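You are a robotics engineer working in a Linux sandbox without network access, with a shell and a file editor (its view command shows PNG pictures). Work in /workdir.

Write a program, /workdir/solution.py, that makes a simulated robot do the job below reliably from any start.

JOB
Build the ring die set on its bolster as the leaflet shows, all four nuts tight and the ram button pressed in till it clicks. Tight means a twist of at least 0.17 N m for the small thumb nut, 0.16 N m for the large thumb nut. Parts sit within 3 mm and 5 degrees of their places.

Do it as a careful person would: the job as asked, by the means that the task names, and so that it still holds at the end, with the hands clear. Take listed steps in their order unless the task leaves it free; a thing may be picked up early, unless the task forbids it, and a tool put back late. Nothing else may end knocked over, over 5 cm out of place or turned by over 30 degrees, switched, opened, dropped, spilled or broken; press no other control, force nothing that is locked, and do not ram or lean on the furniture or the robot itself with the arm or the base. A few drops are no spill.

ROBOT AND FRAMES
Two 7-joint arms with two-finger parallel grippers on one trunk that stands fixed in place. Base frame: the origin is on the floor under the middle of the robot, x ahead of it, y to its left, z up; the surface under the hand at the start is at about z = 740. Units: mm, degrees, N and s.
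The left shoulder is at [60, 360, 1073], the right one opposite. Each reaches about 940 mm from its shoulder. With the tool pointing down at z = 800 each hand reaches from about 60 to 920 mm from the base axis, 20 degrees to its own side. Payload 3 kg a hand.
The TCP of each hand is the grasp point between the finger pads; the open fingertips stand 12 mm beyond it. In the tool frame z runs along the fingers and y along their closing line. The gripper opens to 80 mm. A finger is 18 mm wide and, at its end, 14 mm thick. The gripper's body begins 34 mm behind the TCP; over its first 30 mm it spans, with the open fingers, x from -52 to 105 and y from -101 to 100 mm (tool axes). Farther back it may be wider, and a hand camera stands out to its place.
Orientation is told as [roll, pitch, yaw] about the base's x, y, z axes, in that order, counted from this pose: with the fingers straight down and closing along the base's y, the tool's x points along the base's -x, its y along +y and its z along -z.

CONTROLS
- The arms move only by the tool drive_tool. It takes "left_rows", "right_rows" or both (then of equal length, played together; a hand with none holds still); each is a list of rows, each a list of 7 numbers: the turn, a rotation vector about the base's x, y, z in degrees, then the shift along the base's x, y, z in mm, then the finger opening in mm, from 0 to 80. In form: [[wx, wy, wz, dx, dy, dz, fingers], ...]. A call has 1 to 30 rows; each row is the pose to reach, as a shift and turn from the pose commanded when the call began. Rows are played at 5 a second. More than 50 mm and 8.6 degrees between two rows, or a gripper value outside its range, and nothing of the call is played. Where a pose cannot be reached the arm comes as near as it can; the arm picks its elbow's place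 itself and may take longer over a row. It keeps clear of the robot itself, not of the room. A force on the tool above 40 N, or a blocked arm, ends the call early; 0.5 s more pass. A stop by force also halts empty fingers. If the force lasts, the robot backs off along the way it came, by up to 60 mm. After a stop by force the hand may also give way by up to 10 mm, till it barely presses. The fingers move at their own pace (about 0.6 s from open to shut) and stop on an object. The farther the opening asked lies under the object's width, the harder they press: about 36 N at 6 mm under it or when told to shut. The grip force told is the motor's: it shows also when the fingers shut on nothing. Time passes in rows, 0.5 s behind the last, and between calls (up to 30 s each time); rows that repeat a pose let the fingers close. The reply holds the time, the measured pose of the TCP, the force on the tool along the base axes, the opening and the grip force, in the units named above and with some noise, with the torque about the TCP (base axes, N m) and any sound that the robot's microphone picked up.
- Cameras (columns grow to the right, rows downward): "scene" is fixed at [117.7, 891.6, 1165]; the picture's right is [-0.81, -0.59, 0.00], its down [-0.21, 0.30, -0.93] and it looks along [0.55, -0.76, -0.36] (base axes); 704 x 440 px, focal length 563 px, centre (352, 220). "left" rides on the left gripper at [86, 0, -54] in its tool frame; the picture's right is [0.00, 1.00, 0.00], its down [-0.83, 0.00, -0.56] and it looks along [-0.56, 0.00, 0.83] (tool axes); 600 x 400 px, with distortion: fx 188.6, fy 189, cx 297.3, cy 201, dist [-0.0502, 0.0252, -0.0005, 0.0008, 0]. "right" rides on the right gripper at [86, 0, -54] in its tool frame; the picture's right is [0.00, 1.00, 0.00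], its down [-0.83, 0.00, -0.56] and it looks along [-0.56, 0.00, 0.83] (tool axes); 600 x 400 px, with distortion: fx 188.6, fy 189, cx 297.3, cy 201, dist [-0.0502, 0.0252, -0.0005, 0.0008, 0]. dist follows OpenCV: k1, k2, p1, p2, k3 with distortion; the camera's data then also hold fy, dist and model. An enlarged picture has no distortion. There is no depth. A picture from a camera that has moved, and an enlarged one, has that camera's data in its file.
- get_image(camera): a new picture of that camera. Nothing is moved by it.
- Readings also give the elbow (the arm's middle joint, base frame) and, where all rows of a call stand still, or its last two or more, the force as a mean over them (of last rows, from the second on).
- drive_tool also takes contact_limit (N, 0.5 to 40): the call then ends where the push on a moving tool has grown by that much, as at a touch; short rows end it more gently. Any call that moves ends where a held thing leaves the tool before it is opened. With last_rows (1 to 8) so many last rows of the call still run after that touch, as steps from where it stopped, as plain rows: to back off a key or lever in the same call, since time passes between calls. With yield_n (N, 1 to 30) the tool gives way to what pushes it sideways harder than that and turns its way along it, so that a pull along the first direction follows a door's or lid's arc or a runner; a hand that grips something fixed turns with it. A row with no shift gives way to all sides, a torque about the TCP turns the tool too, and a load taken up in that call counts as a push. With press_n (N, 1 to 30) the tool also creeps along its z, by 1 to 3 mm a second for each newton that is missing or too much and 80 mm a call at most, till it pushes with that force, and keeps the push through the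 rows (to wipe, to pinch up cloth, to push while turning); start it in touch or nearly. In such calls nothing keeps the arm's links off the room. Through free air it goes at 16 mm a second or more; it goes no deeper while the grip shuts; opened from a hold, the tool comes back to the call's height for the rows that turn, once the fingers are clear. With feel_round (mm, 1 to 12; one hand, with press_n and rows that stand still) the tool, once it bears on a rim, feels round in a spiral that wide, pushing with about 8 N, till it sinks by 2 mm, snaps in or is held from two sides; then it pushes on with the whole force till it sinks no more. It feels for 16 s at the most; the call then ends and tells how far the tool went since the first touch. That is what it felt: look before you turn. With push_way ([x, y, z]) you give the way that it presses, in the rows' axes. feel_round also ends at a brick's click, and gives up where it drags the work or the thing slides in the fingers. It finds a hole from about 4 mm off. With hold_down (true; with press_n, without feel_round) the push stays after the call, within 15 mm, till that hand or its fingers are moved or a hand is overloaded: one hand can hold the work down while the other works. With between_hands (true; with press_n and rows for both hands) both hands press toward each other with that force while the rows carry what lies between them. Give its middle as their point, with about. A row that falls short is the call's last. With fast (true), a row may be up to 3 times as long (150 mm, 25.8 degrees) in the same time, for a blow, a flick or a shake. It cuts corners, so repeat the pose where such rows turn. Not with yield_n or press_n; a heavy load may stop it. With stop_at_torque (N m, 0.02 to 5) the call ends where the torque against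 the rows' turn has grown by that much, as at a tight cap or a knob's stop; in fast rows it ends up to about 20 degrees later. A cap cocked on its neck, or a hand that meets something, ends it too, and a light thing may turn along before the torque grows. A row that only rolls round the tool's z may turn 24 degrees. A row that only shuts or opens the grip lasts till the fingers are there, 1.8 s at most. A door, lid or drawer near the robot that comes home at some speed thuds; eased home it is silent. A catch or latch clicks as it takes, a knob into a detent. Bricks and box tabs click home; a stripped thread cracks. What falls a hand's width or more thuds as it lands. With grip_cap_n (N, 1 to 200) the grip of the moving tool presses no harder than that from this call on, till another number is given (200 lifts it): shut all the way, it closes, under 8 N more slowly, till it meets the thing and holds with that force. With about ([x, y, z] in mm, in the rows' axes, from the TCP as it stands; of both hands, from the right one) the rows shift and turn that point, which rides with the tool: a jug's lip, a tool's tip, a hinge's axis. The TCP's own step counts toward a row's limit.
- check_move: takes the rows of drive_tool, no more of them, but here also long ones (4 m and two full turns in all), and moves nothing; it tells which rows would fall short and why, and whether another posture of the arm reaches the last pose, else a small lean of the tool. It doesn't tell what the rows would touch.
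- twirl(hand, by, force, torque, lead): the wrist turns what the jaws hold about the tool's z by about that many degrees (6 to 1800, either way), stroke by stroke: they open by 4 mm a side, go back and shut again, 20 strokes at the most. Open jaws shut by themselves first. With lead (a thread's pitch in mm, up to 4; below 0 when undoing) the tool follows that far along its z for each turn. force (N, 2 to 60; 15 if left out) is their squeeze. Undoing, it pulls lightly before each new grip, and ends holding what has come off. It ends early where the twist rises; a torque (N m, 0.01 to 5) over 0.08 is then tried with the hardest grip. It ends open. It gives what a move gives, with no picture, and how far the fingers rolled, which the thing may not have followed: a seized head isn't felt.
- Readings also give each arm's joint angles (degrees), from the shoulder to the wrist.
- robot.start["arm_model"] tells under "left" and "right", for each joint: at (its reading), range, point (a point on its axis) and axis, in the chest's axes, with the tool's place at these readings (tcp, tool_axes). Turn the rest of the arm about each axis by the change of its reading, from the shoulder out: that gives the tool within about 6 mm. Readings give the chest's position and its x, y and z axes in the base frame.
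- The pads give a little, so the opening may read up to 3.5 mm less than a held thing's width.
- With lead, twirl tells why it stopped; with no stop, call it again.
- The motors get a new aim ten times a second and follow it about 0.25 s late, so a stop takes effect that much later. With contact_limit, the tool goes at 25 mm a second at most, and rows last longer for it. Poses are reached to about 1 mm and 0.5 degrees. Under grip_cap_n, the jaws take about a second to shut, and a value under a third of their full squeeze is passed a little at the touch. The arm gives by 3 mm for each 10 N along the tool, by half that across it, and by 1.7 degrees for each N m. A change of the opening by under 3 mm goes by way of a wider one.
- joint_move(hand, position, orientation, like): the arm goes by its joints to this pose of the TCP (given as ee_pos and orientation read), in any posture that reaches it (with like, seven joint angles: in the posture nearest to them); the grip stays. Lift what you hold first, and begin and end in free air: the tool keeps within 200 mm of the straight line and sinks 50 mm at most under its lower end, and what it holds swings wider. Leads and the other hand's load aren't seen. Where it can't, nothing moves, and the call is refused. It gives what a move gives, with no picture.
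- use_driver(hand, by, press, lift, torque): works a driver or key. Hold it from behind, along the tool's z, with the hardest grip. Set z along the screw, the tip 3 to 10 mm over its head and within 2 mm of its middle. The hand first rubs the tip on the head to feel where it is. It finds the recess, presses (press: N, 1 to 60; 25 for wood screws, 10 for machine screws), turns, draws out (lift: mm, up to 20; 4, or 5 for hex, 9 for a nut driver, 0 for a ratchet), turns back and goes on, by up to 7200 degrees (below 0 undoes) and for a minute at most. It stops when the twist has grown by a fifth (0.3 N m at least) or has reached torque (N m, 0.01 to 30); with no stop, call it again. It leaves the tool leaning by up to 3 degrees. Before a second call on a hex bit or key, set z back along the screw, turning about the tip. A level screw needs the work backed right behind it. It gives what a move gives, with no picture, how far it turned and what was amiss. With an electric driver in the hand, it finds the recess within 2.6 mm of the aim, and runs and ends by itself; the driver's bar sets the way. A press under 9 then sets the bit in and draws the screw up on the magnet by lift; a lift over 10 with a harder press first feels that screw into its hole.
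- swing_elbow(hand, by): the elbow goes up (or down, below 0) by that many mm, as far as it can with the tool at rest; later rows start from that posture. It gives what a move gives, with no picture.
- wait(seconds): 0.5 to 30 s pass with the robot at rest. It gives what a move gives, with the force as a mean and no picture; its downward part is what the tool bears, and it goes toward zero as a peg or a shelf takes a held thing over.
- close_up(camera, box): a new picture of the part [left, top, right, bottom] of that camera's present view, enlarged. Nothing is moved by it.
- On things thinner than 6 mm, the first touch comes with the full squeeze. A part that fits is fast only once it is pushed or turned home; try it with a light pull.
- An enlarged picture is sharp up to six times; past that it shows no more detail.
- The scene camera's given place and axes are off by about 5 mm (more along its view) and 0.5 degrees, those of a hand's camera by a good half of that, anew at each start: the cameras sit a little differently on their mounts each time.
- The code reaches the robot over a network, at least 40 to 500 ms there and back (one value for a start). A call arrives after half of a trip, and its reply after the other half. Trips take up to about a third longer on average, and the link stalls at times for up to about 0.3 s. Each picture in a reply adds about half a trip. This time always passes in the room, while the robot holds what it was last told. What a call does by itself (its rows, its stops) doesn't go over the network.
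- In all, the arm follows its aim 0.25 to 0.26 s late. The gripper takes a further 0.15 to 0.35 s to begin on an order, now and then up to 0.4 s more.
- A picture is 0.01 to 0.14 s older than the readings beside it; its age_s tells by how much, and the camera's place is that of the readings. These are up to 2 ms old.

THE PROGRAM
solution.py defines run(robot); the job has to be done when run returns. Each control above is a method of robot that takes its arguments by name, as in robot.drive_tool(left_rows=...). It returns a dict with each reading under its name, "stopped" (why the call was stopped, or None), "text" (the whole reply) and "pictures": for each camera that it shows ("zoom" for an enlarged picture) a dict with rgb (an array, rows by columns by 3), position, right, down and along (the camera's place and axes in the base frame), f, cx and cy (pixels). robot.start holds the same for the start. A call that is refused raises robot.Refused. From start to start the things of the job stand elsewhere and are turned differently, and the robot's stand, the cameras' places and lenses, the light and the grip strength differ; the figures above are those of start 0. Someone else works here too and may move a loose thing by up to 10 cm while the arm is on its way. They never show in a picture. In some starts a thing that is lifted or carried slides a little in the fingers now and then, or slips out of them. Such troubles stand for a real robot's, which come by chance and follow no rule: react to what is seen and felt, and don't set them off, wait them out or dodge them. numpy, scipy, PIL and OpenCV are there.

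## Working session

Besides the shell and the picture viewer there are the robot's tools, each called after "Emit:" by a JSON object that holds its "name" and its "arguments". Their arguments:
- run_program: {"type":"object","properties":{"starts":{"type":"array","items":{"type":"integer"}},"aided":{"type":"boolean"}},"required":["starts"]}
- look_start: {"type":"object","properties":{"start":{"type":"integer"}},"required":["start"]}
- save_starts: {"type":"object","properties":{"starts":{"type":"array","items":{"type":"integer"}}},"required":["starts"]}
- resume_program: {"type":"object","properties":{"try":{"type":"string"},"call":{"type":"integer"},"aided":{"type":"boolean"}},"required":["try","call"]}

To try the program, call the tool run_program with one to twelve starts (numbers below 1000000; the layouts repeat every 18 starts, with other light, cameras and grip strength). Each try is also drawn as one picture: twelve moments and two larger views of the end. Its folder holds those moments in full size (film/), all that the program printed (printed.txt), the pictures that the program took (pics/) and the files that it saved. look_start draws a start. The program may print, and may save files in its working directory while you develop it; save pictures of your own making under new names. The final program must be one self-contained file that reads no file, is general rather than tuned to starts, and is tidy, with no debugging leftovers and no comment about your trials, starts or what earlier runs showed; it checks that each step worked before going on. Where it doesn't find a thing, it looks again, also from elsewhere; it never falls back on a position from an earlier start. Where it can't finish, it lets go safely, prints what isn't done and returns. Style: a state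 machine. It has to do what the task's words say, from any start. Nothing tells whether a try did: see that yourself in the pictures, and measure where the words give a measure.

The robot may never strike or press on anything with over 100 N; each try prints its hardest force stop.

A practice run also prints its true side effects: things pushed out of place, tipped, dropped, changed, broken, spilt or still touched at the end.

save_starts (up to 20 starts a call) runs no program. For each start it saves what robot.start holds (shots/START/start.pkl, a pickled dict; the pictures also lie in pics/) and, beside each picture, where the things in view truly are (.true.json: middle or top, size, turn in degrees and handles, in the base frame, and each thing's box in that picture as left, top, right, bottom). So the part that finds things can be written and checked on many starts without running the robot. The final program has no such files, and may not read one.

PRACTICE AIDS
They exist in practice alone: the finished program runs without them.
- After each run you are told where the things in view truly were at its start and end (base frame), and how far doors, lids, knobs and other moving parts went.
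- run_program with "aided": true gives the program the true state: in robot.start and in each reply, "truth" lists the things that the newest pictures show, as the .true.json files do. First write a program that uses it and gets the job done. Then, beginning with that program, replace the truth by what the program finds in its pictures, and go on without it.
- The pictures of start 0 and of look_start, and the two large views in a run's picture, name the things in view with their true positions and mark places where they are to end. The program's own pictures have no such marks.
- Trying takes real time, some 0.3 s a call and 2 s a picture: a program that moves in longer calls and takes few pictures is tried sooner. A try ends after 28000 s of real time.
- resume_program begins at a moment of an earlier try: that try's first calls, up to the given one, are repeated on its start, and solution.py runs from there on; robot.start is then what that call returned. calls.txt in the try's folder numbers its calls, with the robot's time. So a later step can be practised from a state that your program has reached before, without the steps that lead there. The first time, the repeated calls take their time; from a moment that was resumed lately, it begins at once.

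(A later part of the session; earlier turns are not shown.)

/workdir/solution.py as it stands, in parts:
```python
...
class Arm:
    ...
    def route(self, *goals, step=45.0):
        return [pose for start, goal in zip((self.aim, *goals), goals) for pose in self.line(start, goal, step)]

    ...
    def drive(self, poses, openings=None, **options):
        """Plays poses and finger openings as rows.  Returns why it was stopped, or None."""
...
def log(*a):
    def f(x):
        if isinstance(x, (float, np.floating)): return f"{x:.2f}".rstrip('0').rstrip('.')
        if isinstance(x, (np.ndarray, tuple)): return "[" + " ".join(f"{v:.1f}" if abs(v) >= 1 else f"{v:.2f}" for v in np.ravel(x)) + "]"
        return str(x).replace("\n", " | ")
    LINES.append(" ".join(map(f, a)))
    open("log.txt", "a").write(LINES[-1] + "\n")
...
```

```bash
cd /workdir/dev; cat g_plan.py z_dev.py
```

```text
# ---------------------------------------------------------------- room for the hand

PALM = 34.0
FINGERTIP = 12.0
HALF_FINGER = 9.0
HAND = Shape([(0, 0, 32, -100, -62), (0, 0, 46, -160, -100), (0, 0, 55, -290, -160)],
             [(0, 0, 19, 101, -46, -PALM), (0, 0, 23, 101, -100, -46), (0, 0, 26, 45, -100, -55),
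              (0, 0, 34, 101, -150, -100), (-41, 0, 11, 18, -79, -43), (42, 0, 13, 6, -100, -77),
              (67, 0, 13, 6, -90, -64), (93, 0, 17, 14, -81, -47)])
# The middle of the palm is left out: it comes close to the pin that a part is threaded on.
HAND_POINTS = np.array([p for p in HAND.surface(5) if np.linalg.norm(p - (0, 0, -PALM)) > 21])
FINGER_POINTS = Shape(boxes=[(0, 7, 9.5, 7, -PALM, FINGERTIP)]).surface(3.5)
FINGER_POINTS[:, 1] *= np.interp(FINGER_POINTS[:, 2], (-22, FINGERTIP), (26.4 / 14, 1))
WRIST_POINTS = Shape([(0, 0, 60, -60, 60)]).surface(15)
AMPLE = 25.0
HOVER = 60.0
CARRY_STEP = 18.0
MARGINS = 18, 8, 2      # of clearance on the way, the first that can be kept


@dataclass(eq=False)
class Reach:
    """A pose that an arm might take.  Hold is the pose of the part in the tool's frame."""
    cost: float
    arm: Arm
    tool: Pose
    opening: float
    hold: Pose = None


def finger_shape(opening):
    return Shape(boxes=[(0, side * (opening / 2 + thick / 2), 10.5, thick / 2, z0, z1) for side in (1, -1)
                        for thick, z0, z1 in ((19, -2, FINGERTIP + 0.5), (26, -PALM, -2))])


def clearance(points, things):
    """Least distance from the points to the things; anything over AMPLE counts as AMPLE."""
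    least, low, high = AMPLE, points.min(0) - AMPLE, points.max(0) + AMPLE
    for thing in things:
        first, last = thing.bounds()
        if (first < high).all() and (last > low).all():
            near = points[((points > first - AMPLE) & (points < last + AMPLE)).all(1)]
            least = thing.distance(near).min(initial=least)
    return least


def room(arm, tool, opening, things):
    """Clearance of the fingers and of the rest of the hand."""
    finger = FINGER_POINTS + Y * opening / 2
    wrist = arm.wrist(tool)
    forearm = [WRIST_POINTS + wrist + reach * unit(arm.shoulder - wrist) for reach in (0, 120, 240)]
    body = np.vstack([tool(HAND_POINTS), *forearm])
    return (clearance(tool(np.vstack([finger, finger * (1, -1, 1)])), things),
            min(clearance(body, things), body[:, 2].min() - BENCH))


def ranked(reaches, things):
    """Yields those that are clear of the things, as is the way up, the best by cost and clearance first."""
    queue = sorted((reach.cost, n, False, reach) for n, reach in enumerate(reaches))
    while queue:
        cost, n, measured, reach = heapq.heappop(queue)
        if measured:
            yield replace(reach, cost=cost)
            continue
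        fingers = body = AMPLE
        for rise in (0, 40, 80):
            here = room(reach.arm, reach.tool.shifted(rise * UP), reach.opening, things)
            fingers, body = np.minimum((fingers, body), here)
            if fingers < 1 or body < 2:
                break
        else:
            cramp = 0.1 * max(0, 12 - fingers) ** 2 + 0.1 * max(0, 18 - body) ** 2
            heapq.heappush(queue, (cost + cramp, n, True, reach))


def within_reach(arm, tools, opening, hold=None, cost=0.0, rise=HOVER):
    """Reaches for those of the tool poses that the arm can come down to, dearer where they strain it."""
    for tool in tools:
        if arm.reaches(tool) and arm.reaches(tool.shifted(rise * UP)):
            strain = (0.01 * abs(arm.yaw(tool) - arm.yaw(arm.aim)) + 0.1 * max(0, abs(arm.wrist_turn(tool)) - 120)
                      + 0.5 * max(0, arm.stretch(tool) - 700))
            yield Reach(cost + strain, arm, tool, opening, hold)


def spun(tool, about, step):
    """The tool pose turned all the way round the upright through a point."""
    return [tool.turned(UP * yaw, about) for yaw in np.arange(0, 360, step)]


def plan_route(arm, goal, opening, things, load, lowest):
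    """Poses along a clear way to the goal, or None.  Load: points of what is held, in the tool's frame."""
    hanging = np.vstack([FINGER_POINTS, HAND_POINTS, load])

    def clear_by(tool):
        own = min(room(arm, tool, opening, things))
        return min(own, clearance(tool(load), things)) if len(load) else own

    def via(tool, level, pull=0):
        short = BENCH + level - tool(hanging)[:, 2].min()
        return tool.shifted(UP * max(0.0, short) - pull * unit((tool.p - arm.shoulder) * (1, 1, 0)))

    def apart(tool, other):
        return np.linalg.norm((tool.p - other.p)[:2]) + turn_between(tool, other)

    def in_reach(tool):
        return min(250, arm.stretch(start) - 40) < arm.stretch(tool) < max(720, arm.stretch(start) + 1)

    def free(tool, margin):
        needed = min([margin] + [have + max(0, apart(tool, end) - 5) / 3 for end, have in ends])
        return in_reach(tool) and clear_by(tool) >= needed

    def sag(tool):
        most = min(tool(hanging)[:, 2].min() - BENCH - lowest, tool.p[2] - min(start.p[2], goal.p[2]))
        lower = (tool.shifted(-drop * UP) for drop in np.arange(12, most + 1, 12))
        return 12 * len(list(itertools.takewhile(lambda low: in_reach(low) and clear_by(low) >= MARGINS[0], lower)))

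    def carried_low(vias):
        """The way through the via points, nowhere higher than need be."""
        track = vias[:1] + [tool for pair in itertools.pairwise(vias) for tool in arm.line(*pair, CARRY_STEP)]
        sags, steps = np.array([sag(tool) for tool in track], float), np.arange(len(track))
        sags[[0, -1]] = np.minimum(sags[[0, -1]], (vias[0].p[2] - start.p[2], vias[-1].p[2] - goal.p[2]))
        sags = (sags + 0.8 * CARRY_STEP * np.abs(steps - steps[:, None])).min(1)
        track = [tool.shifted(-drop * UP) for tool, drop in zip(track, sags)]
        return arm.line(start, track[0], CARRY_STEP) + track[1:] + arm.line(track[-1], goal, CARRY_STEP)

    start = arm.aim
    ends = [(tool, clear_by(tool) - 1.5) for tool in (start, goal)]
    ways = sorted(itertools.product(range(lowest, 400, 40), (0, 80, 160)), key=sum)
    for margin, (level, pull) in itertools.product(MARGINS, [(0, 0)] * int(apart(start, goal) < 20) + ways):
        pulled = [via(tool, level, pull) for tool in (start, goal) if pull and arm.stretch(tool) > 560]
        vias, goals = [via(start, level), *pulled, via(goal, level)], [start]
        for tool in (*vias, goal):
            if np.linalg.norm(tool.p - goals[-1].p) > 1 or tool is goal:
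                goals.append(tool)
        if all(free(tool, margin) for tool in arm.route(*goals[1:], step=15)):
            return carried_low(vias) if len(load) else arm.route(*goals[1:])
    return None


# ---------------------------------------------------------------- ways to hold a part

# For each lean of the tool: the way up in its frame, and the lowest level that keeps the hand off the bench.
LEANS = np.arange(-60, 66)
LEANT_UP = np.array([leant_tool(0, lean).R[2] for lean in LEANS])
LEANT_LOWEST = np.maximum(5 - (LEANT_UP @ HAND_POINTS.T).min(1), 0.5 - (LEANT_UP @ FINGER_POINTS.T).min(1))


def overhang(tool, direction):
    """How far the fingertips stand out from the grasp point in a direction."""
    return FINGERTIP * (tool.axis @ direction) + HALF_FINGER * abs(tool.R[:, 0] @ direction)


def grasp_pose(part, yaw, lean=0.0, shift=0.0):
    """Tool pose on a part that rests any way up.  The fingers' closing line is level, or lies in a plate."""
    shape, pose, tool = part.shape, part.pose, leant_tool(yaw, lean)
    if shape.boxes and part.lying:
        flat = standing(*pose.p[:2], pose.level, heading(pose.R[:, 0]))
        return pose @ flat.inverse() @ grasp_pose(replace(part, pose=flat), yaw, lean, shift)
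    if abs(tool.R[:, 1] @ pose.axis) > 0.5:
        height = shape.height / 2
    elif pose.tilt > 120:
        height = np.mean(max(shape.cylinders, key=lambda cylinder: cylinder[2])[3:])
    else:
        height = part.kind.grip_floor + overhang(tool, -pose.axis)
    place = pose(height * UP) - turn(UP * yaw) @ X * shift
    place[2] = max(place[2], pose(shape.skin)[:, 2].min() + 1.5 + overhang(tool, -UP))
    return tool.shifted(place)


def held_width(shape, hold):
    """The width that the fingers close on."""
    points = hold(shape.skin)
    between = (np.abs(points[:, 0]) < HALF_FINGER) & (points[:, 2] < FINGERTIP)
    return 2 * np.abs(points[between, 1]).max(initial=0)


def grasps(arms, part, tool):
    """The reaches for a grasp and for its likes round the part.  Arms: what each arm costs."""
    hold = tool.inverse() @ part.pose
    width = held_width(part.shape, hold)
    if part.pose.tilt > 1 and not part.shape.boxes:
        width = max(width, 2 * part.shape.radius)
    step = 360 if part.lying else 180 if part.shape.boxes else 7.5
    if width + 10 < WIDE_OPEN:
        tools = spun(tool, part.pose.p, step)
        for arm, cost in arms.items():
            yield from within_reach(arm, tools, width + 10, hold, cost)


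def upright_grasp(part):
    """The grasp with which a standing part goes into its seat."""
    return grasp_pose(part, heading(part.pose.R[:, 0]), shift=part.kind.grip_shift)


def moving_grasps(arms, part):
    """The reaches with which a part can be moved elsewhere, the cheaper the nearer it gets to standing."""
    kind, shape = part.kind, part.shape
    rolled = part.lying and not shape.boxes
    if rolled:
        ways = list(itertools.product((0, 180), range(-48, 49, 8)))
        ways += [(90, 0), (270, 0)] * int(abs(part.pose.tilt - 90) < 10)
    else:
        ways = list(itertools.product((0, 180) if part.lying else [0], (0, 36, -36, 54, -54) if shape.boxes else [0]))
    ends = [part, part.reversed()] if rolled and kind.reversible else [part]
    for end, (quarter, shift), lean in itertools.product(ends, ways, range(-60, 61, 5)):
        tool = grasp_pose(end, heading(end.pose.axis if rolled else end.pose.R[:, 0]) + quarter, lean, shift)
        hold = tool.inverse() @ end.pose
        x, y, z = hold.inverse().p
        if rolled and shift and not (0 < z < shape.height and np.hypot(x, y) < 10):
            continue
        if tool(HAND_POINTS)[:, 2].min() > BENCH + 2 and HAND.distance(hold(shape.skin)).min() > 2:
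            cost = righting(kind, hold)[0] + 0.1 * abs(lean) + 0.1 * abs(shift)
            yield from grasps(dict.fromkeys(arms, cost), end, tool)


def righting(kind, hold):
    """(cost, tool, tilt at rest) of the best way to put a held part down at the origin so that it stands."""
    levels = -(LEANT_UP @ hold(kind.shape.skin).T).min(1)
    tilts = np.degrees(np.arccos(np.clip(LEANT_UP @ hold.axis, -1, 1))).round().astype(int)
    rests = ndimage.maximum_filter1d(kind.shape.settles, 9)[tilts]
    drops = np.maximum(0, LEANT_LOWEST - levels)
    costs = rests / 2 + 0.3 * np.abs(tilts - rests) + 2 * drops + 0.05 * np.abs(LEANS)
    n = np.argmin(costs)
    tool = kind.shape.grounded(leant_tool(0, LEANS[n]).R @ hold.R) @ hold.inverse()
    return costs[n], tool.shifted(drops[n] * UP), rests[n]


def presses(arm, part):
    """The reaches in which the shut fingertips touch the top of a part, upright or leaning."""
    skin = part.pose(part.shape.skin)
    top = skin[skin[:, 2] > skin[:, 2].max() - 1]
    tips = [(x, y, FINGERTIP) for x in (-HALF_FINGER, HALF_FINGER) for y in (-14, 14)]
    leans = [(0, 0), *itertools.product((15, 25, 35, 50), range(-150, 181, 30))]
    for (lean, aside), yaw in itertools.product(leans, range(0, 360, 15)):
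        bearing = arm.bearing(part.middle)
        tool = tool_pose((0, 0, 0), bearing + yaw, turn(UP * (bearing + aside)) @ Y * -lean)
        corners = tool(tips)
        touch = corners[corners[:, 2] < corners[:, 2].min() + 0.5].mean(0)
        place = top.mean(0) - 0.5 * np.std(top[:, :2], 0).min() * unit(tool.axis * (1, 1, 0))
        yield from within_reach(arm, [tool.shifted(place - touch)], SHUT, cost=0.2 * lean + 0.01 * abs(aside))


def slide_path(press, part, arms, things):
    """Shifts that lead a part, clear of the things, to where it is easy to grip or else has room within reach."""
    skin = part.pose(part.shape.skin)
    upper = skin[skin[:, 2] > skin[:, 2].min() + 5]
    low = skin - UP * (skin[:, 2].min() - BENCH)
    least_gap = min(4.0, clearance(upper, things)) - 0.5
    least_room = min(3.0, *room(press.arm, press.tool, SHUT, things))
    paths, visited, easiest = deque([[np.zeros(3)]]), {(0, 0, 0)}, (-np.inf, None)
    while paths and len(paths[0]) < 20:
        path = paths.popleft()
        if part.pose.tilt < 1:
            there = replace(part, pose=part.pose.shifted(path[-1]))
            pick = next(ranked(grasps(dict.fromkeys(arms, 0), there, upright_grasp(there)), things), None)
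            if pick and pick.cost < 8:
                return path
        elif easiest[0] >= AMPLE:
            break
        if len(path) > 1:
            strain = max(0.0, press.arm.stretch(tool_pose(part.middle + path[-1])) - 660)
            easiest = max(easiest, (clearance(low + path[-1], things) - 0.2 * strain, path), key=lambda entry: entry[0])
        for step in sorted(itertools.product((0, -15, 15), (0, -15, 15), [0]), key=np.linalg.norm):
            shift = path[-1] + step
            if tuple(shift) not in visited:
                visited.add(tuple(shift))
                tool = press.tool.shifted(shift)
                if (clearance(upper + shift, things) > least_gap and press.arm.reaches(tool)
                        and min(room(press.arm, tool, SHUT, things)) >= least_room):
                    paths.append(path + [shift])
    return easiest[1]


import pickle
KEPT = []
def log(*a):
    def f(x):
        if isinstance(x, (float, np.floating)): return f"{x:.2f}".rstrip('0').rstrip('.')
        if isinstance(x, (np.ndarray, tuple)): return "[" + " ".join(f"{v:.1f}" if abs(v) >= 1 else f"{v:.2f}" for v in np.ravel(x)) + "]"
        return str(x).replace("\n", " | ")
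    LINES.append(" ".join(map(f, a)))
    open("log.txt", "a").write(LINES[-1] + "\n")
LINES = []
def keep(tag, job, v):
    P = lambda p: p and (p.p, p.R)
    KEPT.append(dict(tag=tag, line=len(LINES), kind=job.todo and job.kind.name, loose=[(t.kind.name, P(t.pose)) for t in job.loose], fixtures=[P(t.pose) for t in job.fixtures], jpg=cv2.imencode(".png", v.rgb)[1], f=v.focal, centre=v.centre, camera=P(v.camera), tool=P(v.tool),
        hold=P(job.hold), seat=job.todo and P(job.seat), part=job.part and P(job.part.pose), gap=v.arm.gap, side=v.arm.side, built=[(t.kind.name, P(t.pose)) for t in job.built], bolster=P(job.bolster)))
    return v
def dump(job):
    pickle.dump(KEPT, open("kept.pkl", "wb"))
KEYS = set()
def noted(arm, reply):
    new = {k for k in reply if k not in KEYS and not k.startswith("stopped")}
    if new and KEYS and "time" in KEYS and not all(k.startswith(("left", "right")) for k in new): log("KEYS", {k: str(reply[k])[:200] for k in new if k != "pictures"})
    KEYS.update(new)
    for line in reply.get("text", "").split("\n"):
        if line.startswith("heard"): log("SOUND", line)
```

```bash
cd /workdir/dev; sed -n 1,340p h_job.py
```

```text
# ---------------------------------------------------------------- the job

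class State(Enum):
    SURVEY = auto()     # find the bolster, the leaflet and the parts
    CHOOSE = auto()     # take up the leaflet's next step
    SEARCH = auto()     # look for parts that are not where they were
    LOCATE = auto()     # go above the part and look at it
    SLIDE = auto()      # draw a part out of a place where it cannot be gripped
    GRASP = auto()      # grip and lift it
    SET_DOWN = auto()   # stand it on a free spot, to grip it anew
    CARRY = auto()      # bring it above its seat and see how it sits in the fingers
    INSERT = auto()     # lower it into its seat
    TIGHTEN = auto()    # run a nut down and measure its twist
    RELEASE = auto()    # let go and rise
    CHECK = auto()      # look whether it is in its seat
    RETAKE = auto()     # grip it again where it hangs on its pin
    PRESS = auto()      # press the button in
    GIVE_UP = auto()    # let go safely
    FINISH = auto()     # take the hands away
    DONE = auto()


SURVEY_BOX = (150, 30, 450, 230)
NEAR, WIDE = 65.0, 200.0    # radii of the searches round a place
MOST_TRIES = 60             # of searching, approaching, carrying and checking, for one part
MOST_SURVEYS = 3            # of the whole bench, for one part
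DETOUR = 15.0               # cost of putting a part down on the way
TIGHT = 0.175               # N m, enough for either nut
FIRM_ARC = 38               # degrees, more than from one flat of a nut's knurl to the next


class Job:
    def __init__(self, robot):
        self.robot = robot
        self.left, self.right = self.arms = Arm(robot, "left"), Arm(robot, "right")
        self.bolster = self.free_area = None
        self.fixtures, self.loose, self.built = [], [], []
        self.todo = [(kind, at) for kind in LEAFLET_ORDER for at in kind.seats]
        self.arm = self.right
        self.part = self.pick = self.hold = self.hold_seen = None
        self.direct = self.fastened = False
        self.searches, self.search_views, self.missed = [], [], []
        self.tries = self.surveys = 0

    def run(self):
        state = State.SURVEY
        while state is not State.DONE:
            try:
                self.count_try(state)
                state = getattr(self, state.name.lower() + "_state")()
            except Slipped:
                state = self.after_slip()
            except FellShort as shortfall:
                self.missed += shortfall.args
                self.tries += 3
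            except Exception as trouble:
                print("Cannot go on:", trouble)
                log("TROUBLE", state, trouble, "" if isinstance(trouble, Trouble) else __import__("traceback").format_exc())  #D
                state = {State.GIVE_UP: State.FINISH, State.FINISH: State.DONE}.get(state, State.GIVE_UP)
        names = ", ".join(kind.name for kind, _ in self.todo)
        print(f"Not done: {names}." if self.todo else "The ring die set is built.")
        log("END", names, self.arm.reply["time"])  #D

    def count_try(self, state):
        self.tries += state in (State.SEARCH, State.LOCATE, State.CARRY, State.CHECK)
        if self.tries > MOST_TRIES and state not in (State.GIVE_UP, State.FINISH):
            raise Trouble(f"too many tries at the {self.kind.name}")

    def after_slip(self):
        print(f"The {self.kind.name} slipped out of the fingers.")
        log("SLIP", self.kind.name, self.arm.pose.p, self.arm.pose.level)  #D
        self.hold = None
        self.search_round(self.arm.pose.p)
        return State.CHECK if np.linalg.norm((self.arm.pose.p - self.seat.p)[:2]) < 50 else State.CHOOSE

    # ---- what is where

    @property
    def kind(self):
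        return self.todo[0][0]

    @property
    def seat(self):
        kind, at = self.todo[0]
        return self.bolster @ Pose((*at, kind.level), turn(UP * kind.yaw))

    def things(self, but=None):
        return [thing for thing in self.fixtures + self.built + self.loose if thing is not but]

    def lacking(self):
        return Counter([HOLDER] + [kind for kind, _ in self.todo]) - Counter(thing.kind for thing in self.loose)

    def has_heard(self, *sounds):
        """Whether one of the sounds has come since the part was lowered into its seat."""
        return any(sound in arm.heard for sound in sounds for arm in self.arms)

    def search_round(self, place):
        """Plans searches near a place, farther round it, near it again and on the bolster, if that is close by."""
        place = np.r_[place[:2], BENCH + 10]
        corners = self.bolster(list(itertools.product((-50, 50), (-60, 60), [10])))
        self.searches = [(place, NEAR), (place, WIDE), (place, NEAR)]
        self.searches += [(corner, NEAR) for corner in corners if np.linalg.norm(corner - place) < WIDE]

    def lose_sight_of(self, part):
        self.loose.remove(part)
        self.search_round(part.middle)
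        return State.CHOOSE

    # ---- moving and looking

    def move(self, arm, goal, opening=None):
        """Takes a tool to the goal, with the other arm out of the way."""
        for other in self.arms:
            if other is not arm and np.linalg.norm(other.aim.p - other.home.p) > 20:
                self.travel(other, other.home)
        for _ in range(2):
            if arm.wound_up:
                self.travel(arm, arm.home)
                arm.unwind()
            self.travel(arm, goal, opening)
            if not arm.wound_up or self.hold is not None:
                break

    def travel(self, arm, goal, opening=None):
        """Goes by a clear way; if something stops the hand, once more by a higher one."""
        held = self.hold is not None and arm is self.arm
        load = self.hold(self.kind.shape.skin) if held else np.zeros((0, 3))
        for lowest in (62, 200):
            poses = plan_route(arm, goal, max(arm.gap, opening or 0), self.things(), load, lowest)
            if not poses: log("NO ROUTE", arm.side, arm.aim.p, goal.p)  #D
            if not poses:
                raise FellShort(goal)
            if not arm.drive(poses + [goal], opening):
                log("at", arm.side, arm.pose.p, arm.joints)  #D
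                if not arm.is_at(goal, 7):
                    log("SHORT", arm.pose.p - goal.p, turn_between(arm.pose, goal), arm.joints)  #D
                    raise FellShort(goal)
                return
            log("TRAVEL", arm.reply["text"][:400])  #D
        raise Trouble(f"something is in the way of the {arm.side} hand")

    def survey_views(self):
        """Pictures of the whole bench, each time from a different direction."""
        yaw = (0, 30, -30)[self.surveys % 3]
        self.surveys += 1
        views = []
        for arm in self.arms:
            for x, lean, order in ((440, 0, 1), (590, 0, -1), (760, 6, 1)):
                for y in (500, 300, 100)[::order]:
                    tool = tool_pose((x, y * arm.sign, BENCH + SURVEY_LEVEL), yaw, -lean * Y)
                    if arm.reaches(tool):
                        self.move(arm, tool, WIDE_OPEN)
                        views.append(arm.picture(SURVEY_BOX))
        return views

    def bolster_views(self, arm):
        middle = self.bolster((0, 0, 50))
        views = []
        for distance, yaw, lean in ((330, 0, 0), (250, 65, 0), (300, 35, 20), (300, -35, 20), (250, -65, 0)):
            tools = (arm.facing(middle, distance, arm.bearing(middle) + yaw, lean + more) for more in (0, 10, 20))
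            if tool := next(filter(arm.reaches, tools), None):
                self.move(arm, tool)
                views.append(arm.look(self.bolster(BOLSTER.surface(30))))
        return views

    def view_of(self, points, distance, earlier):
        """A picture of the points from a direction unlike those of the earlier views, or None."""
        middle, things, choices = points.mean(0), self.things(), []
        for arm, far, lean, yaw in itertools.product(self.arms, (0, 70), (0, 15, 30, 45), range(0, 360, 20)):
            tool = arm.facing(middle, distance + far, yaw, lean)
            if arm.reaches(tool) and arm.stretch(tool) > 300:
                eye = tool(arm.mount.p)
                alike = sum(max(0, 45 - angle_between(eye - middle, view.camera.p - middle)) for view in earlier)
                hidden = sum(thing.hides(eye, middle[None])[0] for thing in things if thing.tall)
                cost = 0.15 * lean + far / 15 + 4 * (arm is not self.arm) + 0.2 * alike + 20 * hidden
                choices += within_reach(arm, [tool], WIDE_OPEN, cost=cost, rise=0)
        if not (choice := self.best(choices)):
            return None
        self.arm = choice.arm
        self.move(self.arm, choice.tool, WIDE_OPEN)
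        return self.arm.look(points)

    def look_at(self, part):
        around = circle_points(*part.middle[:2], part.shape.radius + 25, part.middle[2], 10)[0]
        return self.arm.look(np.vstack([around, part.pose(part.shape.skin) + 10 * UP]))

    def seen_in_hand(self, expected):
        """The held part's pose in the tool's frame as the camera sees it, or None."""
        points = (self.arm.pose @ expected)(self.kind.shape.skin)
        view = self.arm.look(np.vstack([points + 6 * UP, points - 22 * UP]))
        keep("in hand", self, view)  #D
        return find_in_hand(view, self.kind.shape, expected, self.things(but=self.part))

    # ---- planning

    def choices(self, reaches, but=None, tries=25):
        """The reaches that are clear and that the robot can take, best first.  Those like a failed one come last."""
        def failures(tool):
            return sum(np.linalg.norm((tool.p - other.p)[:2]) < 15 and turn_between(tool, other) < 20
                       for other in self.missed)

        clear = ranked((replace(reach, cost=reach.cost + 20 * failures(reach.tool)) for reach in reaches),
                       self.things(but))
        return (reach for reach in itertools.islice(clear, tries) if reach.arm.confirms(reach.tool))

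    def best(self, reaches, but=None, tries=25):
        return next(self.choices(reaches, but, tries), None)

    def release_pose(self, hold):
        """Where the part is let go: in its seat, or as low as the palm can come down over the pin."""
        lowest = self.kind.entry + 3.5 - PALM - hold.inverse().p[2] if self.kind.shape.cylinders else 0
        return self.seat.shifted(UP * max(0.0, lowest - self.kind.level))

    def best_setting(self, arm, hold):
        """The reach that brings the part, held as given, to where it is let go, or None."""
        shape, place = self.kind.shape, self.release_pose(hold)
        tools = spun(place @ hold.inverse(), place.p, 180 if shape.boxes else 5)
        return self.best(within_reach(arm, tools, held_width(shape, hold) + 6, hold, rise=self.rise_over(place)))

    def rise_over(self, place):
        return self.kind.entry + 10 - place.level

    def placers(self):
        """The arms that can bring the part to its seat, with what each costs more than the best."""
        seated = Thing(self.kind.shape, self.seat, self.kind)
        hold = upright_grasp(seated).inverse() @ seated.pose
        costs = {arm: setting.cost + 2 * (arm is not self.arm)
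                 for arm in self.arms if (setting := self.best_setting(arm, hold))}
        if not costs:
            raise Trouble(f"the seat of the {self.kind.name} cannot be reached")
        return {arm: cost - min(costs.values()) for arm, cost in costs.items()}

    def plan_pick(self):
        """Chooses a grasp that serves for the seat or, failing that, one to stand the part elsewhere."""
        part = self.part
        self.pick = self.best(grasps(self.placers(), part, upright_grasp(part)), part) if part.pose.tilt < 1 else None
        self.direct = self.pick is not None
        if not self.direct or self.pick.cost > DETOUR:
            other = self.best(moving_grasps(self.arms, part), part)
            if other and (not self.direct or other.cost + DETOUR < self.pick.cost):
                self.pick, self.direct = other, False

    def free_spot(self):
        """The reach that puts the held part down where there is room to take it up again."""
        arm, shape, things, placers = self.arm, self.kind.shape, self.things(), self.placers()
        _, tool, rest = righting(self.kind, self.hold)
        spots = np.array(list(itertools.product(*(np.arange(*span, 20) for span in self.free_area.T), [BENCH + 5])))
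        free = np.min([thing.distance(spots) for thing in things], 0) - shape.radius
        stretch = np.linalg.norm((spots - arm.shoulder)[:, :2], axis=1)
        costs = (np.linalg.norm(spots - arm.aim.p, axis=1) / 40 + (np.abs(stretch - 500) / 60) ** 2
                 - np.minimum(free, 100) / 4)

        def retakable(reach):
            pose = reach.tool @ self.hold
            there = Thing(shape, standing(*pose.p[:2], yaw=heading(pose.R[:, 0])), self.kind)
            pick = next(ranked(grasps(placers, there, upright_grasp(there)), things), None)
            return pick and pick.cost < DETOUR

        opening = held_width(shape, self.hold) + 10
        for spot in [spots[n] * (1, 1, 0) for n in np.argsort(costs) if free[n] > 5]:
            reaches = within_reach(arm, spun(tool.shifted(spot), spot, 15), opening, self.hold)
            if choice := self.best((reach for reach in reaches if rest or retakable(reach)), tries=6):
                return choice
        raise Trouble(f"no free spot for the {self.kind.name}")

    # ---- states: finding

    def survey_state(self):
        views = self.survey_views()
        self.bolster, support = find_bolster(views)
        if support < 0.3:
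            if self.surveys == MOST_SURVEYS:
                raise Trouble("the bolster is not to be seen")
            return State.SURVEY
        self.fixtures = [Thing(BOLSTER, self.bolster)]
        close = self.bolster_views(self.right)
        self.move(self.left, tool_pose(self.bolster((-150, 0, SURVEY_LEVEL)), 0, -30 * Y))
        ahead = self.left.picture((75, 0, 525, 300))
        close += self.bolster_views(self.left)
        self.arm = self.left
        self.bolster = calibrate(close, BOLSTER, self.bolster)
        self.fixtures = [Thing(BOLSTER, self.bolster)]
        leaflet, support = find_leaflet(views + [ahead], self.bolster)
        if support > SEEN:
            self.fixtures += [Thing(LEAFLET, leaflet), Thing(LEAFLET_FOOT, leaflet @ LEAFLET_STAND.inverse())]
        self.loose = find_parts(Grid(views, *WORK_AREA, 1.6), self.lacking(), self.fixtures)
        log("bolster", self.bolster.p, "leaflet", leaflet.p, support, "found", len(self.loose), min(t.score for t in self.loose))  #D
        places = np.array([thing.pose.p[:2] for thing in self.fixtures[:1] + self.loose])
        self.free_area = np.array([places.min(0), places.max(0)])
        return State.CHOOSE

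    def choose_state(self):
        if not self.todo:
            return State.FINISH
        candidates = [thing for thing in self.loose if thing.kind is self.kind]
        if not candidates or (self.searches and self.lacking()):
            return State.SEARCH
        self.searches = []
        self.part = min(candidates, key=lambda thing: np.linalg.norm(thing.pose.p - self.seat.p))
        log("==", self.kind.name, self.part.pose.p[:2], "tilt", self.part.pose.tilt, "t", self.arm.reply["time"])  #D
        return State.LOCATE

    def search_grid(self, place, radius):
        """Pictures round a place, from directions not used for it before, laid out as a grid."""
        rim, views, top = circle_points(*place[:2], radius, place[2], 20)[0], [], 0
        if radius == NEAR:
            tops = [thing.top for thing in self.things() if thing.shape.boxes and thing.distance(rim).min() < 90]
            top = min(130, max(tops, default=0) + 20)
        points = np.vstack([rim, rim + UP * top])
        for _ in range(2 if radius == NEAR else 3):
            earlier = self.search_views[-6:] * (radius == NEAR) + 2 * views
            views += filter(None, [self.view_of(points, 90 + 1.2 * radius + top / 3, earlier)])
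        self.search_views += views * (radius == NEAR)
        for view in views: keep("search", self, view)  #D
        return Grid(views, place[:2] - radius - 30, place[:2] + radius + 30, 0.8 if radius == NEAR else 1.4)

    def search_state(self):
        """What a wide search turns up only counts once a near one has borne it out."""
        if self.searches:
            place, radius = self.searches[0]
            grid = self.search_grid(place, radius)
            del self.searches[0]
            if not grid.views:
                return State.CHOOSE
        elif self.surveys < MOST_SURVEYS:
            place, radius = self.bolster.p, np.inf
            grid = Grid(self.survey_views(), *WORK_AREA, 1.6)
        else:
            raise Trouble(f"the {self.kind.name} is not to be seen")
        for thing in [thing for thing in self.loose if np.linalg.norm(thing.middle - place) < radius]:
            if has_gone(grid.views, thing, self.things(but=thing)):
                log("GONE", thing.kind.name, thing.pose.p)  #D
                self.loose.remove(thing)
        wanted = self.lacking()
        if radius == NEAR:
            found = find_parts(grid, wanted, self.things(), True, True, SURE if self.missed else SEEN)
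            self.loose += [replace(thing, views=grid.views) for thing in found]
        else:
```

```bash
cd /workdir/dev; sed -n 341,700p h_job.py
```

```text
            found = find_parts(grid, wanted + wanted + wanted, self.things(), True, False, HINTED)
            self.searches[:0] = [(thing.middle, NEAR) for thing in found]
        log("SEARCH", place[:2], radius, len(grid.views), [k.name for k in wanted], *[x for t in found for x in (t.kind.name, t.middle, t.pose.tilt, t.score)])  #D
        return State.CHOOSE

    # ---- states: taking

    def locate_state(self):
        self.plan_pick()
        if not self.pick:
            return State.SLIDE
        part, pick = self.part, self.pick
        arm = self.arm = pick.arm
        self.move(arm, pick.tool.shifted(HOVER * UP), pick.opening + 30)
        view = self.look_at(part)
        keep("hover", self, view)  #D
        others = self.things(but=part)
        seen = rate([view], part, others)
        log("hover", arm.side, "direct", self.direct, "cost", pick.cost, "yaw", arm.yaw(pick.tool), "lean", 180 - pick.tool.tilt, "score", seen.score, seen.pose.p - part.pose.p, "room", room(arm, pick.tool, pick.opening, others))  #D
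        if seen.score < SEEN:
            return self.lose_sight_of(part)
        if part.views and not part.kind.reversible:
            part.views = [*part.views, view]
            other_way = rate(part.views, seen.reversed(), others)
            if other_way.score > rate(part.views, seen, others).score + 0.03:
                log("REVERSED", other_way.score)  #D
                part.pose = other_way.pose
                return State.LOCATE
        pick.tool = seen.pose @ part.pose.inverse() @ pick.tool
        part.pose = seen.pose
        return State.GRASP

    def slide_state(self):
        part, others = self.part, self.things(but=self.part)
        for press in self.choices((reach for arm in self.arms for reach in presses(arm, part)), part, tries=40):
            if path := slide_path(press, part, self.arms, others):
                break
        else:
            raise Trouble(f"the {self.kind.name} cannot be gripped where it is")
        arm = self.arm = press.arm
        log("slide path", arm.side, 180 - press.tool.tilt, press.cost, len(path), path[-1])  #D
        self.move(arm, press.tool.shifted(HOVER * UP), WIDE_OPEN / 2)
        if rate([self.look_at(part)], part, others).score < SEEN:
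            return self.lose_sight_of(part)
        arm.set_fingers(SHUT)
        arm.go(press.tool.shifted(12 * UP), step=15)
        arm.go(press.tool.shifted(-4 * UP), step=4, contact_limit=4)
        arm.drive([arm.aim] * 5 + arm.route(*map(arm.aim.shifted, path), step=8), press_n=8, push_way=[0, 0, -1])
        arm.lose_track()
        log("slid", arm.pose.p - press.tool.p, arm.force, arm.reply["stopped"])  #D
        arm.rise(HOVER, step=10)
        part.pose = part.pose.shifted(path[-1])
        return self.lose_sight_of(part)

    def grip(self):
        """Comes down on the part as planned and shuts the fingers.  Tells whether they hold it."""
        arm, pick = self.arm, self.pick
        arm.go(pick.tool.shifted(32 * UP), opening=pick.opening, step=25)
        stopped = arm.go(pick.tool, step=5, contact_limit=6)
        if stopped: log("GRIP STOP", arm.reply["text"][:300])  #D
        if not stopped and arm.is_at(pick.tool, 4):
            arm.set_fingers(SHUT)
            log("gripped", arm.gap, held_width(self.kind.shape, pick.hold), "F", arm.force, "miss", arm.pose.p - pick.tool.p)  #D
            if abs(arm.gap - held_width(self.kind.shape, pick.hold) + 0.8) < 3:
                # The fingers centre the part on their closing line, so only the other misses stay.
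                miss = pick.tool.inverse() @ arm.pose
                self.hold = Pose(miss.p * (1, 0, 1), turn(turn_vector(miss.R) * Y)).inverse() @ pick.hold
                self.hold_seen = self.seen_in_hand(self.hold) or self.hold
                return True
            arm.set_fingers(pick.opening)
        self.missed.append(pick.tool)
        arm.rise(HOVER)
        return False

    def square_on_pin(self):
        """Levels a gripped part that hangs askew on a pin, so that it can be drawn off."""
        arm, shape, pose = self.arm, self.kind.shape, self.part.pose
        pins = self.bolster([(*at, 0) for at in CENTRE + STUDS + POSTS])
        for pin, (x, y, radius, _) in itertools.product(pins, shape.rims):
            hole = pose((x, y, shape.height / 2))
            if 1 < pose.tilt < 45 and np.linalg.norm((hole - pin)[:2]) < radius and hole[2] > BENCH + 20:
                square = pose.turned(unit(np.cross(pose.axis, UP)) * pose.tilt, hole)
                rise = (pose(shape.skin) - square(shape.skin))[:, 2].max()
                square = square.shifted(np.r_[(pin - hole)[:2], rise])
                arm.go(square @ self.hold.inverse(), step=4, contact_limit=10)
                log("SQUARED", pose.tilt, rise, arm.reply["stopped"], arm.force)  #D
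                return

    def grasp_state(self):
        if not self.grip():
            return self.lose_sight_of(self.part)
        self.loose.remove(self.part)
        self.square_on_pin()
        self.arm.rise(25, step=8)
        if self.arm.reply["stopped"]: log("LIFT STOP", self.arm.reply["stopped"])  #D
        return State.CARRY if self.direct else State.SET_DOWN

    def follow_slide(self):
        """Sees whether the part has slid in the fingers since it was last seen there.  Tells whether it has."""
        if self.arm.gap < held_width(self.kind.shape, self.hold) / 2:
            raise Slipped
        if not (seen := self.seen_in_hand(self.hold_seen)):
            return False
        slide, middle = seen @ self.hold_seen.inverse(), self.hold(self.kind.shape.middle)
        swing = turn_vector(slide.R)[1]
        log("slide", slide(middle) - middle, turn_vector(slide.R))  #D
        if np.linalg.norm(slide(middle) - middle) < 0.8 and abs(swing) < 2:
            return False
        log("SLID", slide(middle) - middle, swing)  #D
        self.hold = self.hold.turned(swing * Y, middle).shifted((slide(middle) - middle) * (1, 0, 1))
        self.hold_seen = seen
        return True

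    def put_down(self):
        """Stands the held part on a free spot.  Returns its pose as it is let go."""
        arm, spot = self.arm, self.free_spot()
        log("spot", spot.tool.p, "yaw", arm.yaw(spot.tool), "lean", 180 - spot.tool.tilt, "tilt", (spot.tool @ self.hold).tilt, "cost", spot.cost)  #D
        self.move(arm, spot.tool.shifted(30 * UP))
        arm.go(spot.tool.shifted(-2 * UP), step=4, contact_limit=4)
        log("put down", arm.reply["stopped"] and "touch", arm.pose.p - spot.tool.p, arm.force)  #D
        pose, self.hold = arm.pose @ self.hold, None
        arm.drive([arm.aim] * 6, spot.opening)
        arm.rise(HOVER, step=10)
        return pose

    def set_down_state(self):
        self.follow_slide()
        pose = self.put_down()
        if pose.tilt < 1 and not self.part.views:
            self.loose.append(Thing(self.kind.shape, standing(*pose.p[:2], yaw=heading(pose.R[:, 0])), self.kind))
        else:
            self.search_round(pose(self.kind.shape.middle))
        return State.CHOOSE

    # ---- states: building

    def carry_state(self):
        arm = self.arm
        for _ in range(3):
            self.pick = self.best_setting(arm, self.hold)
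            if not self.pick:
                return State.SET_DOWN
            self.move(arm, self.pick.tool.shifted(UP * self.rise_over(self.pick.tool @ self.hold)))
            log("carried", arm.gap, "yaw", arm.yaw(self.pick.tool), "room", room(arm, self.pick.tool, self.pick.opening, self.things()))  #D
            if not self.follow_slide():
                return State.INSERT
        return State.SET_DOWN

    def insert_state(self):
        arm, kind, tool = self.arm, self.kind, self.pick.tool
        level = (tool @ self.hold).level
        goal = tool.shifted(-3 * UP * (level < kind.level + 0.5))
        self.left.heard = self.right.heard = ""
        low_enough = kind.entry - 3 if kind.pitch or kind is BUTTON else level + 1.8
        for _ in range(4):
            stopped = arm.drive(arm.route(goal, step=4), contact_limit=8)
            log("lowered", stopped and stopped[:20], "off", (arm.pose @ self.hold).p - (tool @ self.hold).p, "level", (arm.pose @ self.hold).level, "F", arm.force)  #D
            if (arm.pose @ self.hold).level < low_enough:
                return State.TIGHTEN if kind.pitch else State.RELEASE
            arm.press(9, feel_round=3)
            log("felt", arm.reply["stopped"], "off", (arm.pose @ self.hold).p - (tool @ self.hold).p, "F", arm.force)  #D
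            if np.linalg.norm((arm.pose.p - tool.p)[:2]) > 3.5:
                break
            goal = goal.shifted((arm.pose.p - goal.p) * (1, 1, 0))
        log("STUCK")  #D
        arm.rise(self.rise_over(arm.pose @ self.hold), step=5)
        return State.CARRY if self.follow_slide() else State.SET_DOWN

    def on_nut(self, level, yaw, lean=0.0):
        """Tool pose on the nut when it has run down to a level."""
        kind = self.kind
        return grasp_pose(Thing(kind.shape, standing(*self.seat.p[:2], max(level, kind.level)), kind), yaw, lean)

    def free_arc(self, lean):
        """The yaws, round the present one and in the order of tightening, that the hand can sweep on the nut."""
        arm, now = self.arm, self.arm.yaw(self.arm.aim)

        def clear(yaw):
            tools = [self.on_nut(level, yaw, lean) for level in (self.kind.level, self.kind.entry - 3)]
            return abs(arm.wrist_turn(tools[0])) < 130 and (not lean or arm.reaches(tools[0])) and all(
                min(room(arm, tool, self.pick.opening, self.things())) > 0.5 for tool in tools)

        low, high = (now + way * len(list(itertools.takewhile(clear, now + way * np.arange(1, 136))))
                     for way in (-1, 1))
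        low = max(low, min(now - 67, high - 135))
        return np.arange(min(high, low + 135), low - 0.5, -1)

    def tighten_state(self):
        """Runs the nut down in light strokes; as soon as it is due or resists, tries it with the hardest grip.

        A weak grip slides over the knurl little above TIGHT, so the margin asked for shrinks with each try.
        """
        arm, kind = self.arm, self.kind
        level, width = (arm.pose @ self.hold).level, held_width(kind.shape, self.hold)
        grip, loose = width - 2.5, width + 5.5
        self.hold = None
        arcs = {lean: self.free_arc(lean) for lean in (0, 9, -9)}
        firm_lean = max(arcs, key=lambda lean: min(len(arcs[lean]), FIRM_ARC))
        sweep = arcs[0][0] - arcs[0][-1]
        log("arc", arcs[0][[0, -1]], firm_lean, arcs[firm_lean][[0, -1]], "from", level)  #D
        if sweep < 15:
            raise Trouble(f"no room to turn the {kind.name}")
        strokes, twist, resisted = max(1, round(130 / sweep)), 0.0, 0
        while not self.fastened and level > kind.level - 4 and resisted < 20:
            here, back, forth = (self.on_nut(level, yaw) for yaw in (arm.yaw(arm.aim), *arcs[0][[0, -1]]))
            stopped = arm.drive([arm.aim, here] + ([back, back, forth, forth] * strokes)[:-1],
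                                [loose, loose] + ([loose, grip, grip, loose] * strokes)[:-1], stop_at_torque=0.3)
            log("strokes", level, "twist", arm.twist, "F", arm.force, arm.gap, stopped and stopped[:90], "t", arm.reply["time"])  #D
            if stopped or resisted or arm.twist > 0.09 or level < kind.level - 0.2:
                tools = [self.on_nut(level, yaw, firm_lean) for yaw in arcs[firm_lean][1:-1][:FIRM_ARC:2]]
                twist = self.firm_twist(tools, loose)
                self.fastened = twist > TIGHT + max(0.0, 0.05 - 0.005 * resisted)
            if twist > 0.6 * TIGHT:
                grip, resisted = SHUT, resisted + 1
            else:
                level -= strokes * sweep / 360 * kind.pitch
        if self.fastened:
            print(f"The {kind.name} stands a twist of {twist:.2f} N m.")
        return State.RELEASE

    def firm_twist(self, tools, loose):
        """Turns the nut step by step through the tool poses.  Returns the most that it stood over three steps."""
        arm, middle, twists, most = self.arm, tools[len(tools) // 2], [0.0, 0.0], 0.0
        arm.drive([arm.aim, middle, tools[0], tools[0], tools[0]], [loose] * 4 + [SHUT])
        for tool in tools[1:]:
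            arm.drive([tool] * 2)
            twists.append(arm.twist)
            most = max(most, np.mean(twists[-3:]))
            if most > TIGHT + 0.05:
                break
        log("firm", most, np.array(twists[2:]), arm.force, "grip", arm.reply[arm.side + "_finger_force"])  #D
        arm.drive([arm.aim, middle], loose)
        return most

    def release_state(self):
        arm = self.arm
        self.hold = None
        arm.set_fingers(self.pick.opening)
        arm.rise(max(35, self.kind.entry + 20 - arm.aim.level))
        if arm.reply["stopped"]: log("RISE STOP", arm.reply["stopped"])  #D
        arm.drive([arm.aim] * 2, self.pick.opening + 24)
        return State.CHECK

    def check_state(self):
        kind, seat = self.kind, self.seat
        skin = seat(kind.shape.skin)
        points = np.vstack([skin - 6 * UP, skin + UP * (kind.entry + 4 - kind.level)])
        views = [self.arm.look(points)]
        seen = find_on_pin(views, kind, seat, self.things())
        while (seen.score < SURE or seen.pose.level > kind.level + 2.2) and len(views) < 3 and (
                view := self.view_of(points, 190, 2 * views)):
            log("CHECK AGAIN", seen.score, seen.pose.p - seat.p)  #D
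            views.append(view)
            seen = find_on_pin(views, kind, seat, self.things())
            if kind is BUTTON and seen.score > SURE:
                break
        for view in views: keep("placed", self, view)  #D
        log("placed", seen.score, seen.pose.p - seat.p, self.arm.heard)  #D
        if seen.score < (SEEN if kind is BUTTON and self.has_heard("click", "snap") else SURE):
            seen = find_cocked(views, kind, seat, self.things())
            log("cocked", seen.score, seen.pose.tilt, seen.pose.p - seat.p)  #D
            if seen.score < SURE + 0.05 or seen.pose.tilt > 4 or np.linalg.norm((seen.pose.p - seat.p)[:2]) > 3:
                self.fastened = False
                if seen.score > PLAIN:
                    self.loose.append(seen)
                elif not self.searches:
                    self.search_round(seat.p)
                return State.CHOOSE
            seen.pose = seat.shifted(seen.middle - seat(kind.shape.middle))
        self.part, self.searches = seen, []
        if kind is BUTTON and not self.has_heard("click", "snap"):
            return State.PRESS
        if seen.pose.level > kind.level + 2.2 or (kind.pitch and not self.fastened):
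            return State.RETAKE
        if self.has_heard("crack"):
            raise Trouble(f"the {kind.name} has cracked")
        self.built.append(Thing(kind.shape, seat, kind))
        del self.todo[0]
        self.fastened, self.missed, self.search_views, self.tries, self.surveys = False, [], [], 0, 0
        return State.CHOOSE

    def retake_state(self):
        log("RETAKE", self.part.pose.level)  #D
        self.pick = self.best(grasps(self.placers(), self.part, upright_grasp(self.part)))
        if not self.pick or self.pick.tool.level + PALM < self.kind.entry + 2:
            raise Trouble(f"the {self.kind.name} hangs above its seat")
        self.arm, self.fastened = self.pick.arm, False
        self.pick.opening -= 4
        self.move(self.arm, self.pick.tool.shifted(HOVER * UP), self.pick.opening)
        if not self.grip():
            return State.CHECK
        self.pick.tool = self.pick.tool.shifted(self.release_pose(self.hold).p - self.part.pose.p)
        return State.INSERT

    def press_state(self):
        top = self.part.pose(UP * (BUTTON.shape.height + FINGERTIP))
        choice = self.best(reach for arm in self.arms for reach in within_reach(
            arm, spun(tool_pose(top), top, 15), SHUT, cost=3 * (arm is not self.arm)))
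        if not choice:
            raise Trouble("no room to press the button")
        arm = self.arm = choice.arm
        self.move(arm, choice.tool.shifted(25 * UP))
        arm.set_fingers(SHUT)
        arm.go(choice.tool.shifted(-4 * UP), step=4, contact_limit=4)
        log("touch", arm.pose.p - top, arm.force, arm.reply["stopped"])  #D
        for force in (12, 20, 30):
            if not self.has_heard("click", "snap"):
                arm.press(force, rows=10)
                log("press", force, arm.pose.p - top, arm.force, arm.reply["stopped"], arm.heard)  #D
        arm.rise(40, step=10)
        arm.set_fingers(WIDE_OPEN)
        self.tries += MOST_TRIES // 3 * (not self.has_heard("click", "snap"))
        return State.CHECK

    # ---- states: ending

    def give_up_state(self):
        with suppress(Trouble, Slipped, FellShort, self.robot.Refused):
            if self.hold is not None:
                self.put_down()
        self.hold = None
        with suppress(Slipped, self.robot.Refused):
            self.arm.set_fingers(max(self.arm.gap + 8, self.arm.opening))
        return State.FINISH

    def finish_state(self):
        for arm in (self.arm, *self.arms):
            with suppress(Trouble, Slipped, FellShort, self.robot.Refused):
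                self.travel(arm, arm.home)
        return State.DONE


def run(robot):
    job = Job(robot)  #D
    try: job.run()  #D
    finally: dump(job)  #D
    return  #D
    Job(robot).run()
```

```bash
cd /workdir/dev; cat > final.sh <<'EOF'
cd /workdir/dev; cat a_head.py b_shape.py c_vision.py d_arm.py e_parts.py f_find.py g_plan.py h_job.py | grep -v '#D$' > ../solution.py; python3 -m py_compile ../solution.py
EOF
sh final.sh; cd /workdir; wc solution.py; grep -n 'log(\|keep(\|noted(\|\.reply\|#D\|open(\|pickle\|truth\|__import__' solution.py; awk 'length>120{print FILENAME": "FNR": "length}' solution.py; python3 -m pyflakes solution.py 2>&1 | head; python3 -m pycodestyle --max-line-length=120 solution.py 2>&1 | head
cat > /tmp/lint.py <<'EOF'
import ast,collections,re
src=open('/workdir/solution.py').read()
tree=ast.parse(src)
loads=collections.Counter()
for n in ast.walk(tree):
    if isinstance(n,ast.Name) and isinstance(n.ctx,ast.Load): loads[n.id]+=1
    if isinstance(n,ast.Attribute) and isinstance(n.ctx,ast.Load): loads['.'+n.attr]+=1
for n in tree.body:
    names=[]
    if isinstance(n,(ast.FunctionDef,ast.ClassDef)): names=[n.name]
    if isinstance(n,(ast.Import,ast.ImportFrom)): names=[(a.asname or a.name) for a in n.names]
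    if isinstance(n,ast.Assign): names=[m.id for t in n.targets for m in ast.walk(t) if isinstance(m,ast.Name)]
    for k in names:
        if not loads[k]: print('unused global',k)
    if isinstance(n,ast.ClassDef):
        for m in n.body:
            if isinstance(m,ast.FunctionDef) and not loads['.'+m.name] and not m.name.startswith('__') and not m.name.endswith('_state'): print('unused method',n.name,m.name)
for n in ast.walk(tree):
    if isinstance(n,ast.Attribute) and isinstance(n.ctx,ast.Store) and not loads['.'+n.attr]: print('unused attr',n.attr,n.lineno)
    if isinstance(n,ast.FunctionDef):
        st={m.id for m in ast.walk(n) if isinstance(m,ast.Name) and isinstance(m.ctx,ast.Store)}|{a.arg for a in n.args.args}
        ld={m.id for m in ast.walk(n) if isinstance(m,ast.Name) and isinstance(m.ctx,ast.Load)}
        for k in st-ld-{'_','self'}: print('unused local',n.name,k)
import builtins,symtable
g=set(dir(builtins))
top=symtable.symtable(src,'s','exec')
g|={s.get_name() for s in top.get_symbols() if s.is_assigned() or s.is_imported() or s.is_namespace()}
def walk(t):
    for s in t.get_symbols():
        if s.is_global() and s.get_name() not in g: print('undefined',t.get_name(),s.get_name())
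    for c in t.get_children(): walk(c)
walk(top)
EOF
python3 /tmp/lint.py; diff <(grep -v '#D$' <(cat dev/old/v28/[a-h]_*.py)) solution.py && echo same_as_028; grep -n '#' solution.py | wc -l
```

```text
 1921 11113 92719 solution.py
250:        self.tones = 100 * np.log(smooth + 40)
python3.13: No module named pyflakes
python3.13: No module named pycodestyle
unused global run
unused local insert_state stopped
undefined top self
same_as_028
54
```

```bash
cd /workdir/dev; python3 - <<'EOF'
p='h_job.py'
s=open(p).read()
s=s.replace('''            stopped = arm.drive(arm.route(goal, step=4), contact_limit=8)
            log("lowered", stopped and stopped[:20],''','''            arm.drive(arm.route(goal, step=4), contact_limit=8)
            log("lowered", str(arm.reply["stopped"])[:20],''')
open(p,'w').write(s)
EOF
sh final.sh; python3 /tmp/lint.py; cd ..; cp solution.py dev/final_029.txt; tail -25 solution.py; md5sum solution.py
```

```text
unused global run
undefined top self
        arm.rise(40, step=10)
        arm.set_fingers(WIDE_OPEN)
        self.tries += MOST_TRIES // 3 * (not self.has_heard("click", "snap"))
        return State.CHECK

    # ---- states: ending

    def give_up_state(self):
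        with suppress(Trouble, Slipped, FellShort, self.robot.Refused):
            if self.hold is not None:
                self.put_down()
        self.hold = None
        with suppress(Slipped, self.robot.Refused):
            self.arm.set_fingers(max(self.arm.gap + 8, self.arm.opening))
        return State.FINISH

    def finish_state(self):
        for arm in (self.arm, *self.arms):
            with suppress(Trouble, Slipped, FellShort, self.robot.Refused):
                self.travel(arm, arm.home)
        return State.DONE


def run(robot):
    Job(robot).run()
614991e0a03e36fa541429e07be28f45  solution.py
```

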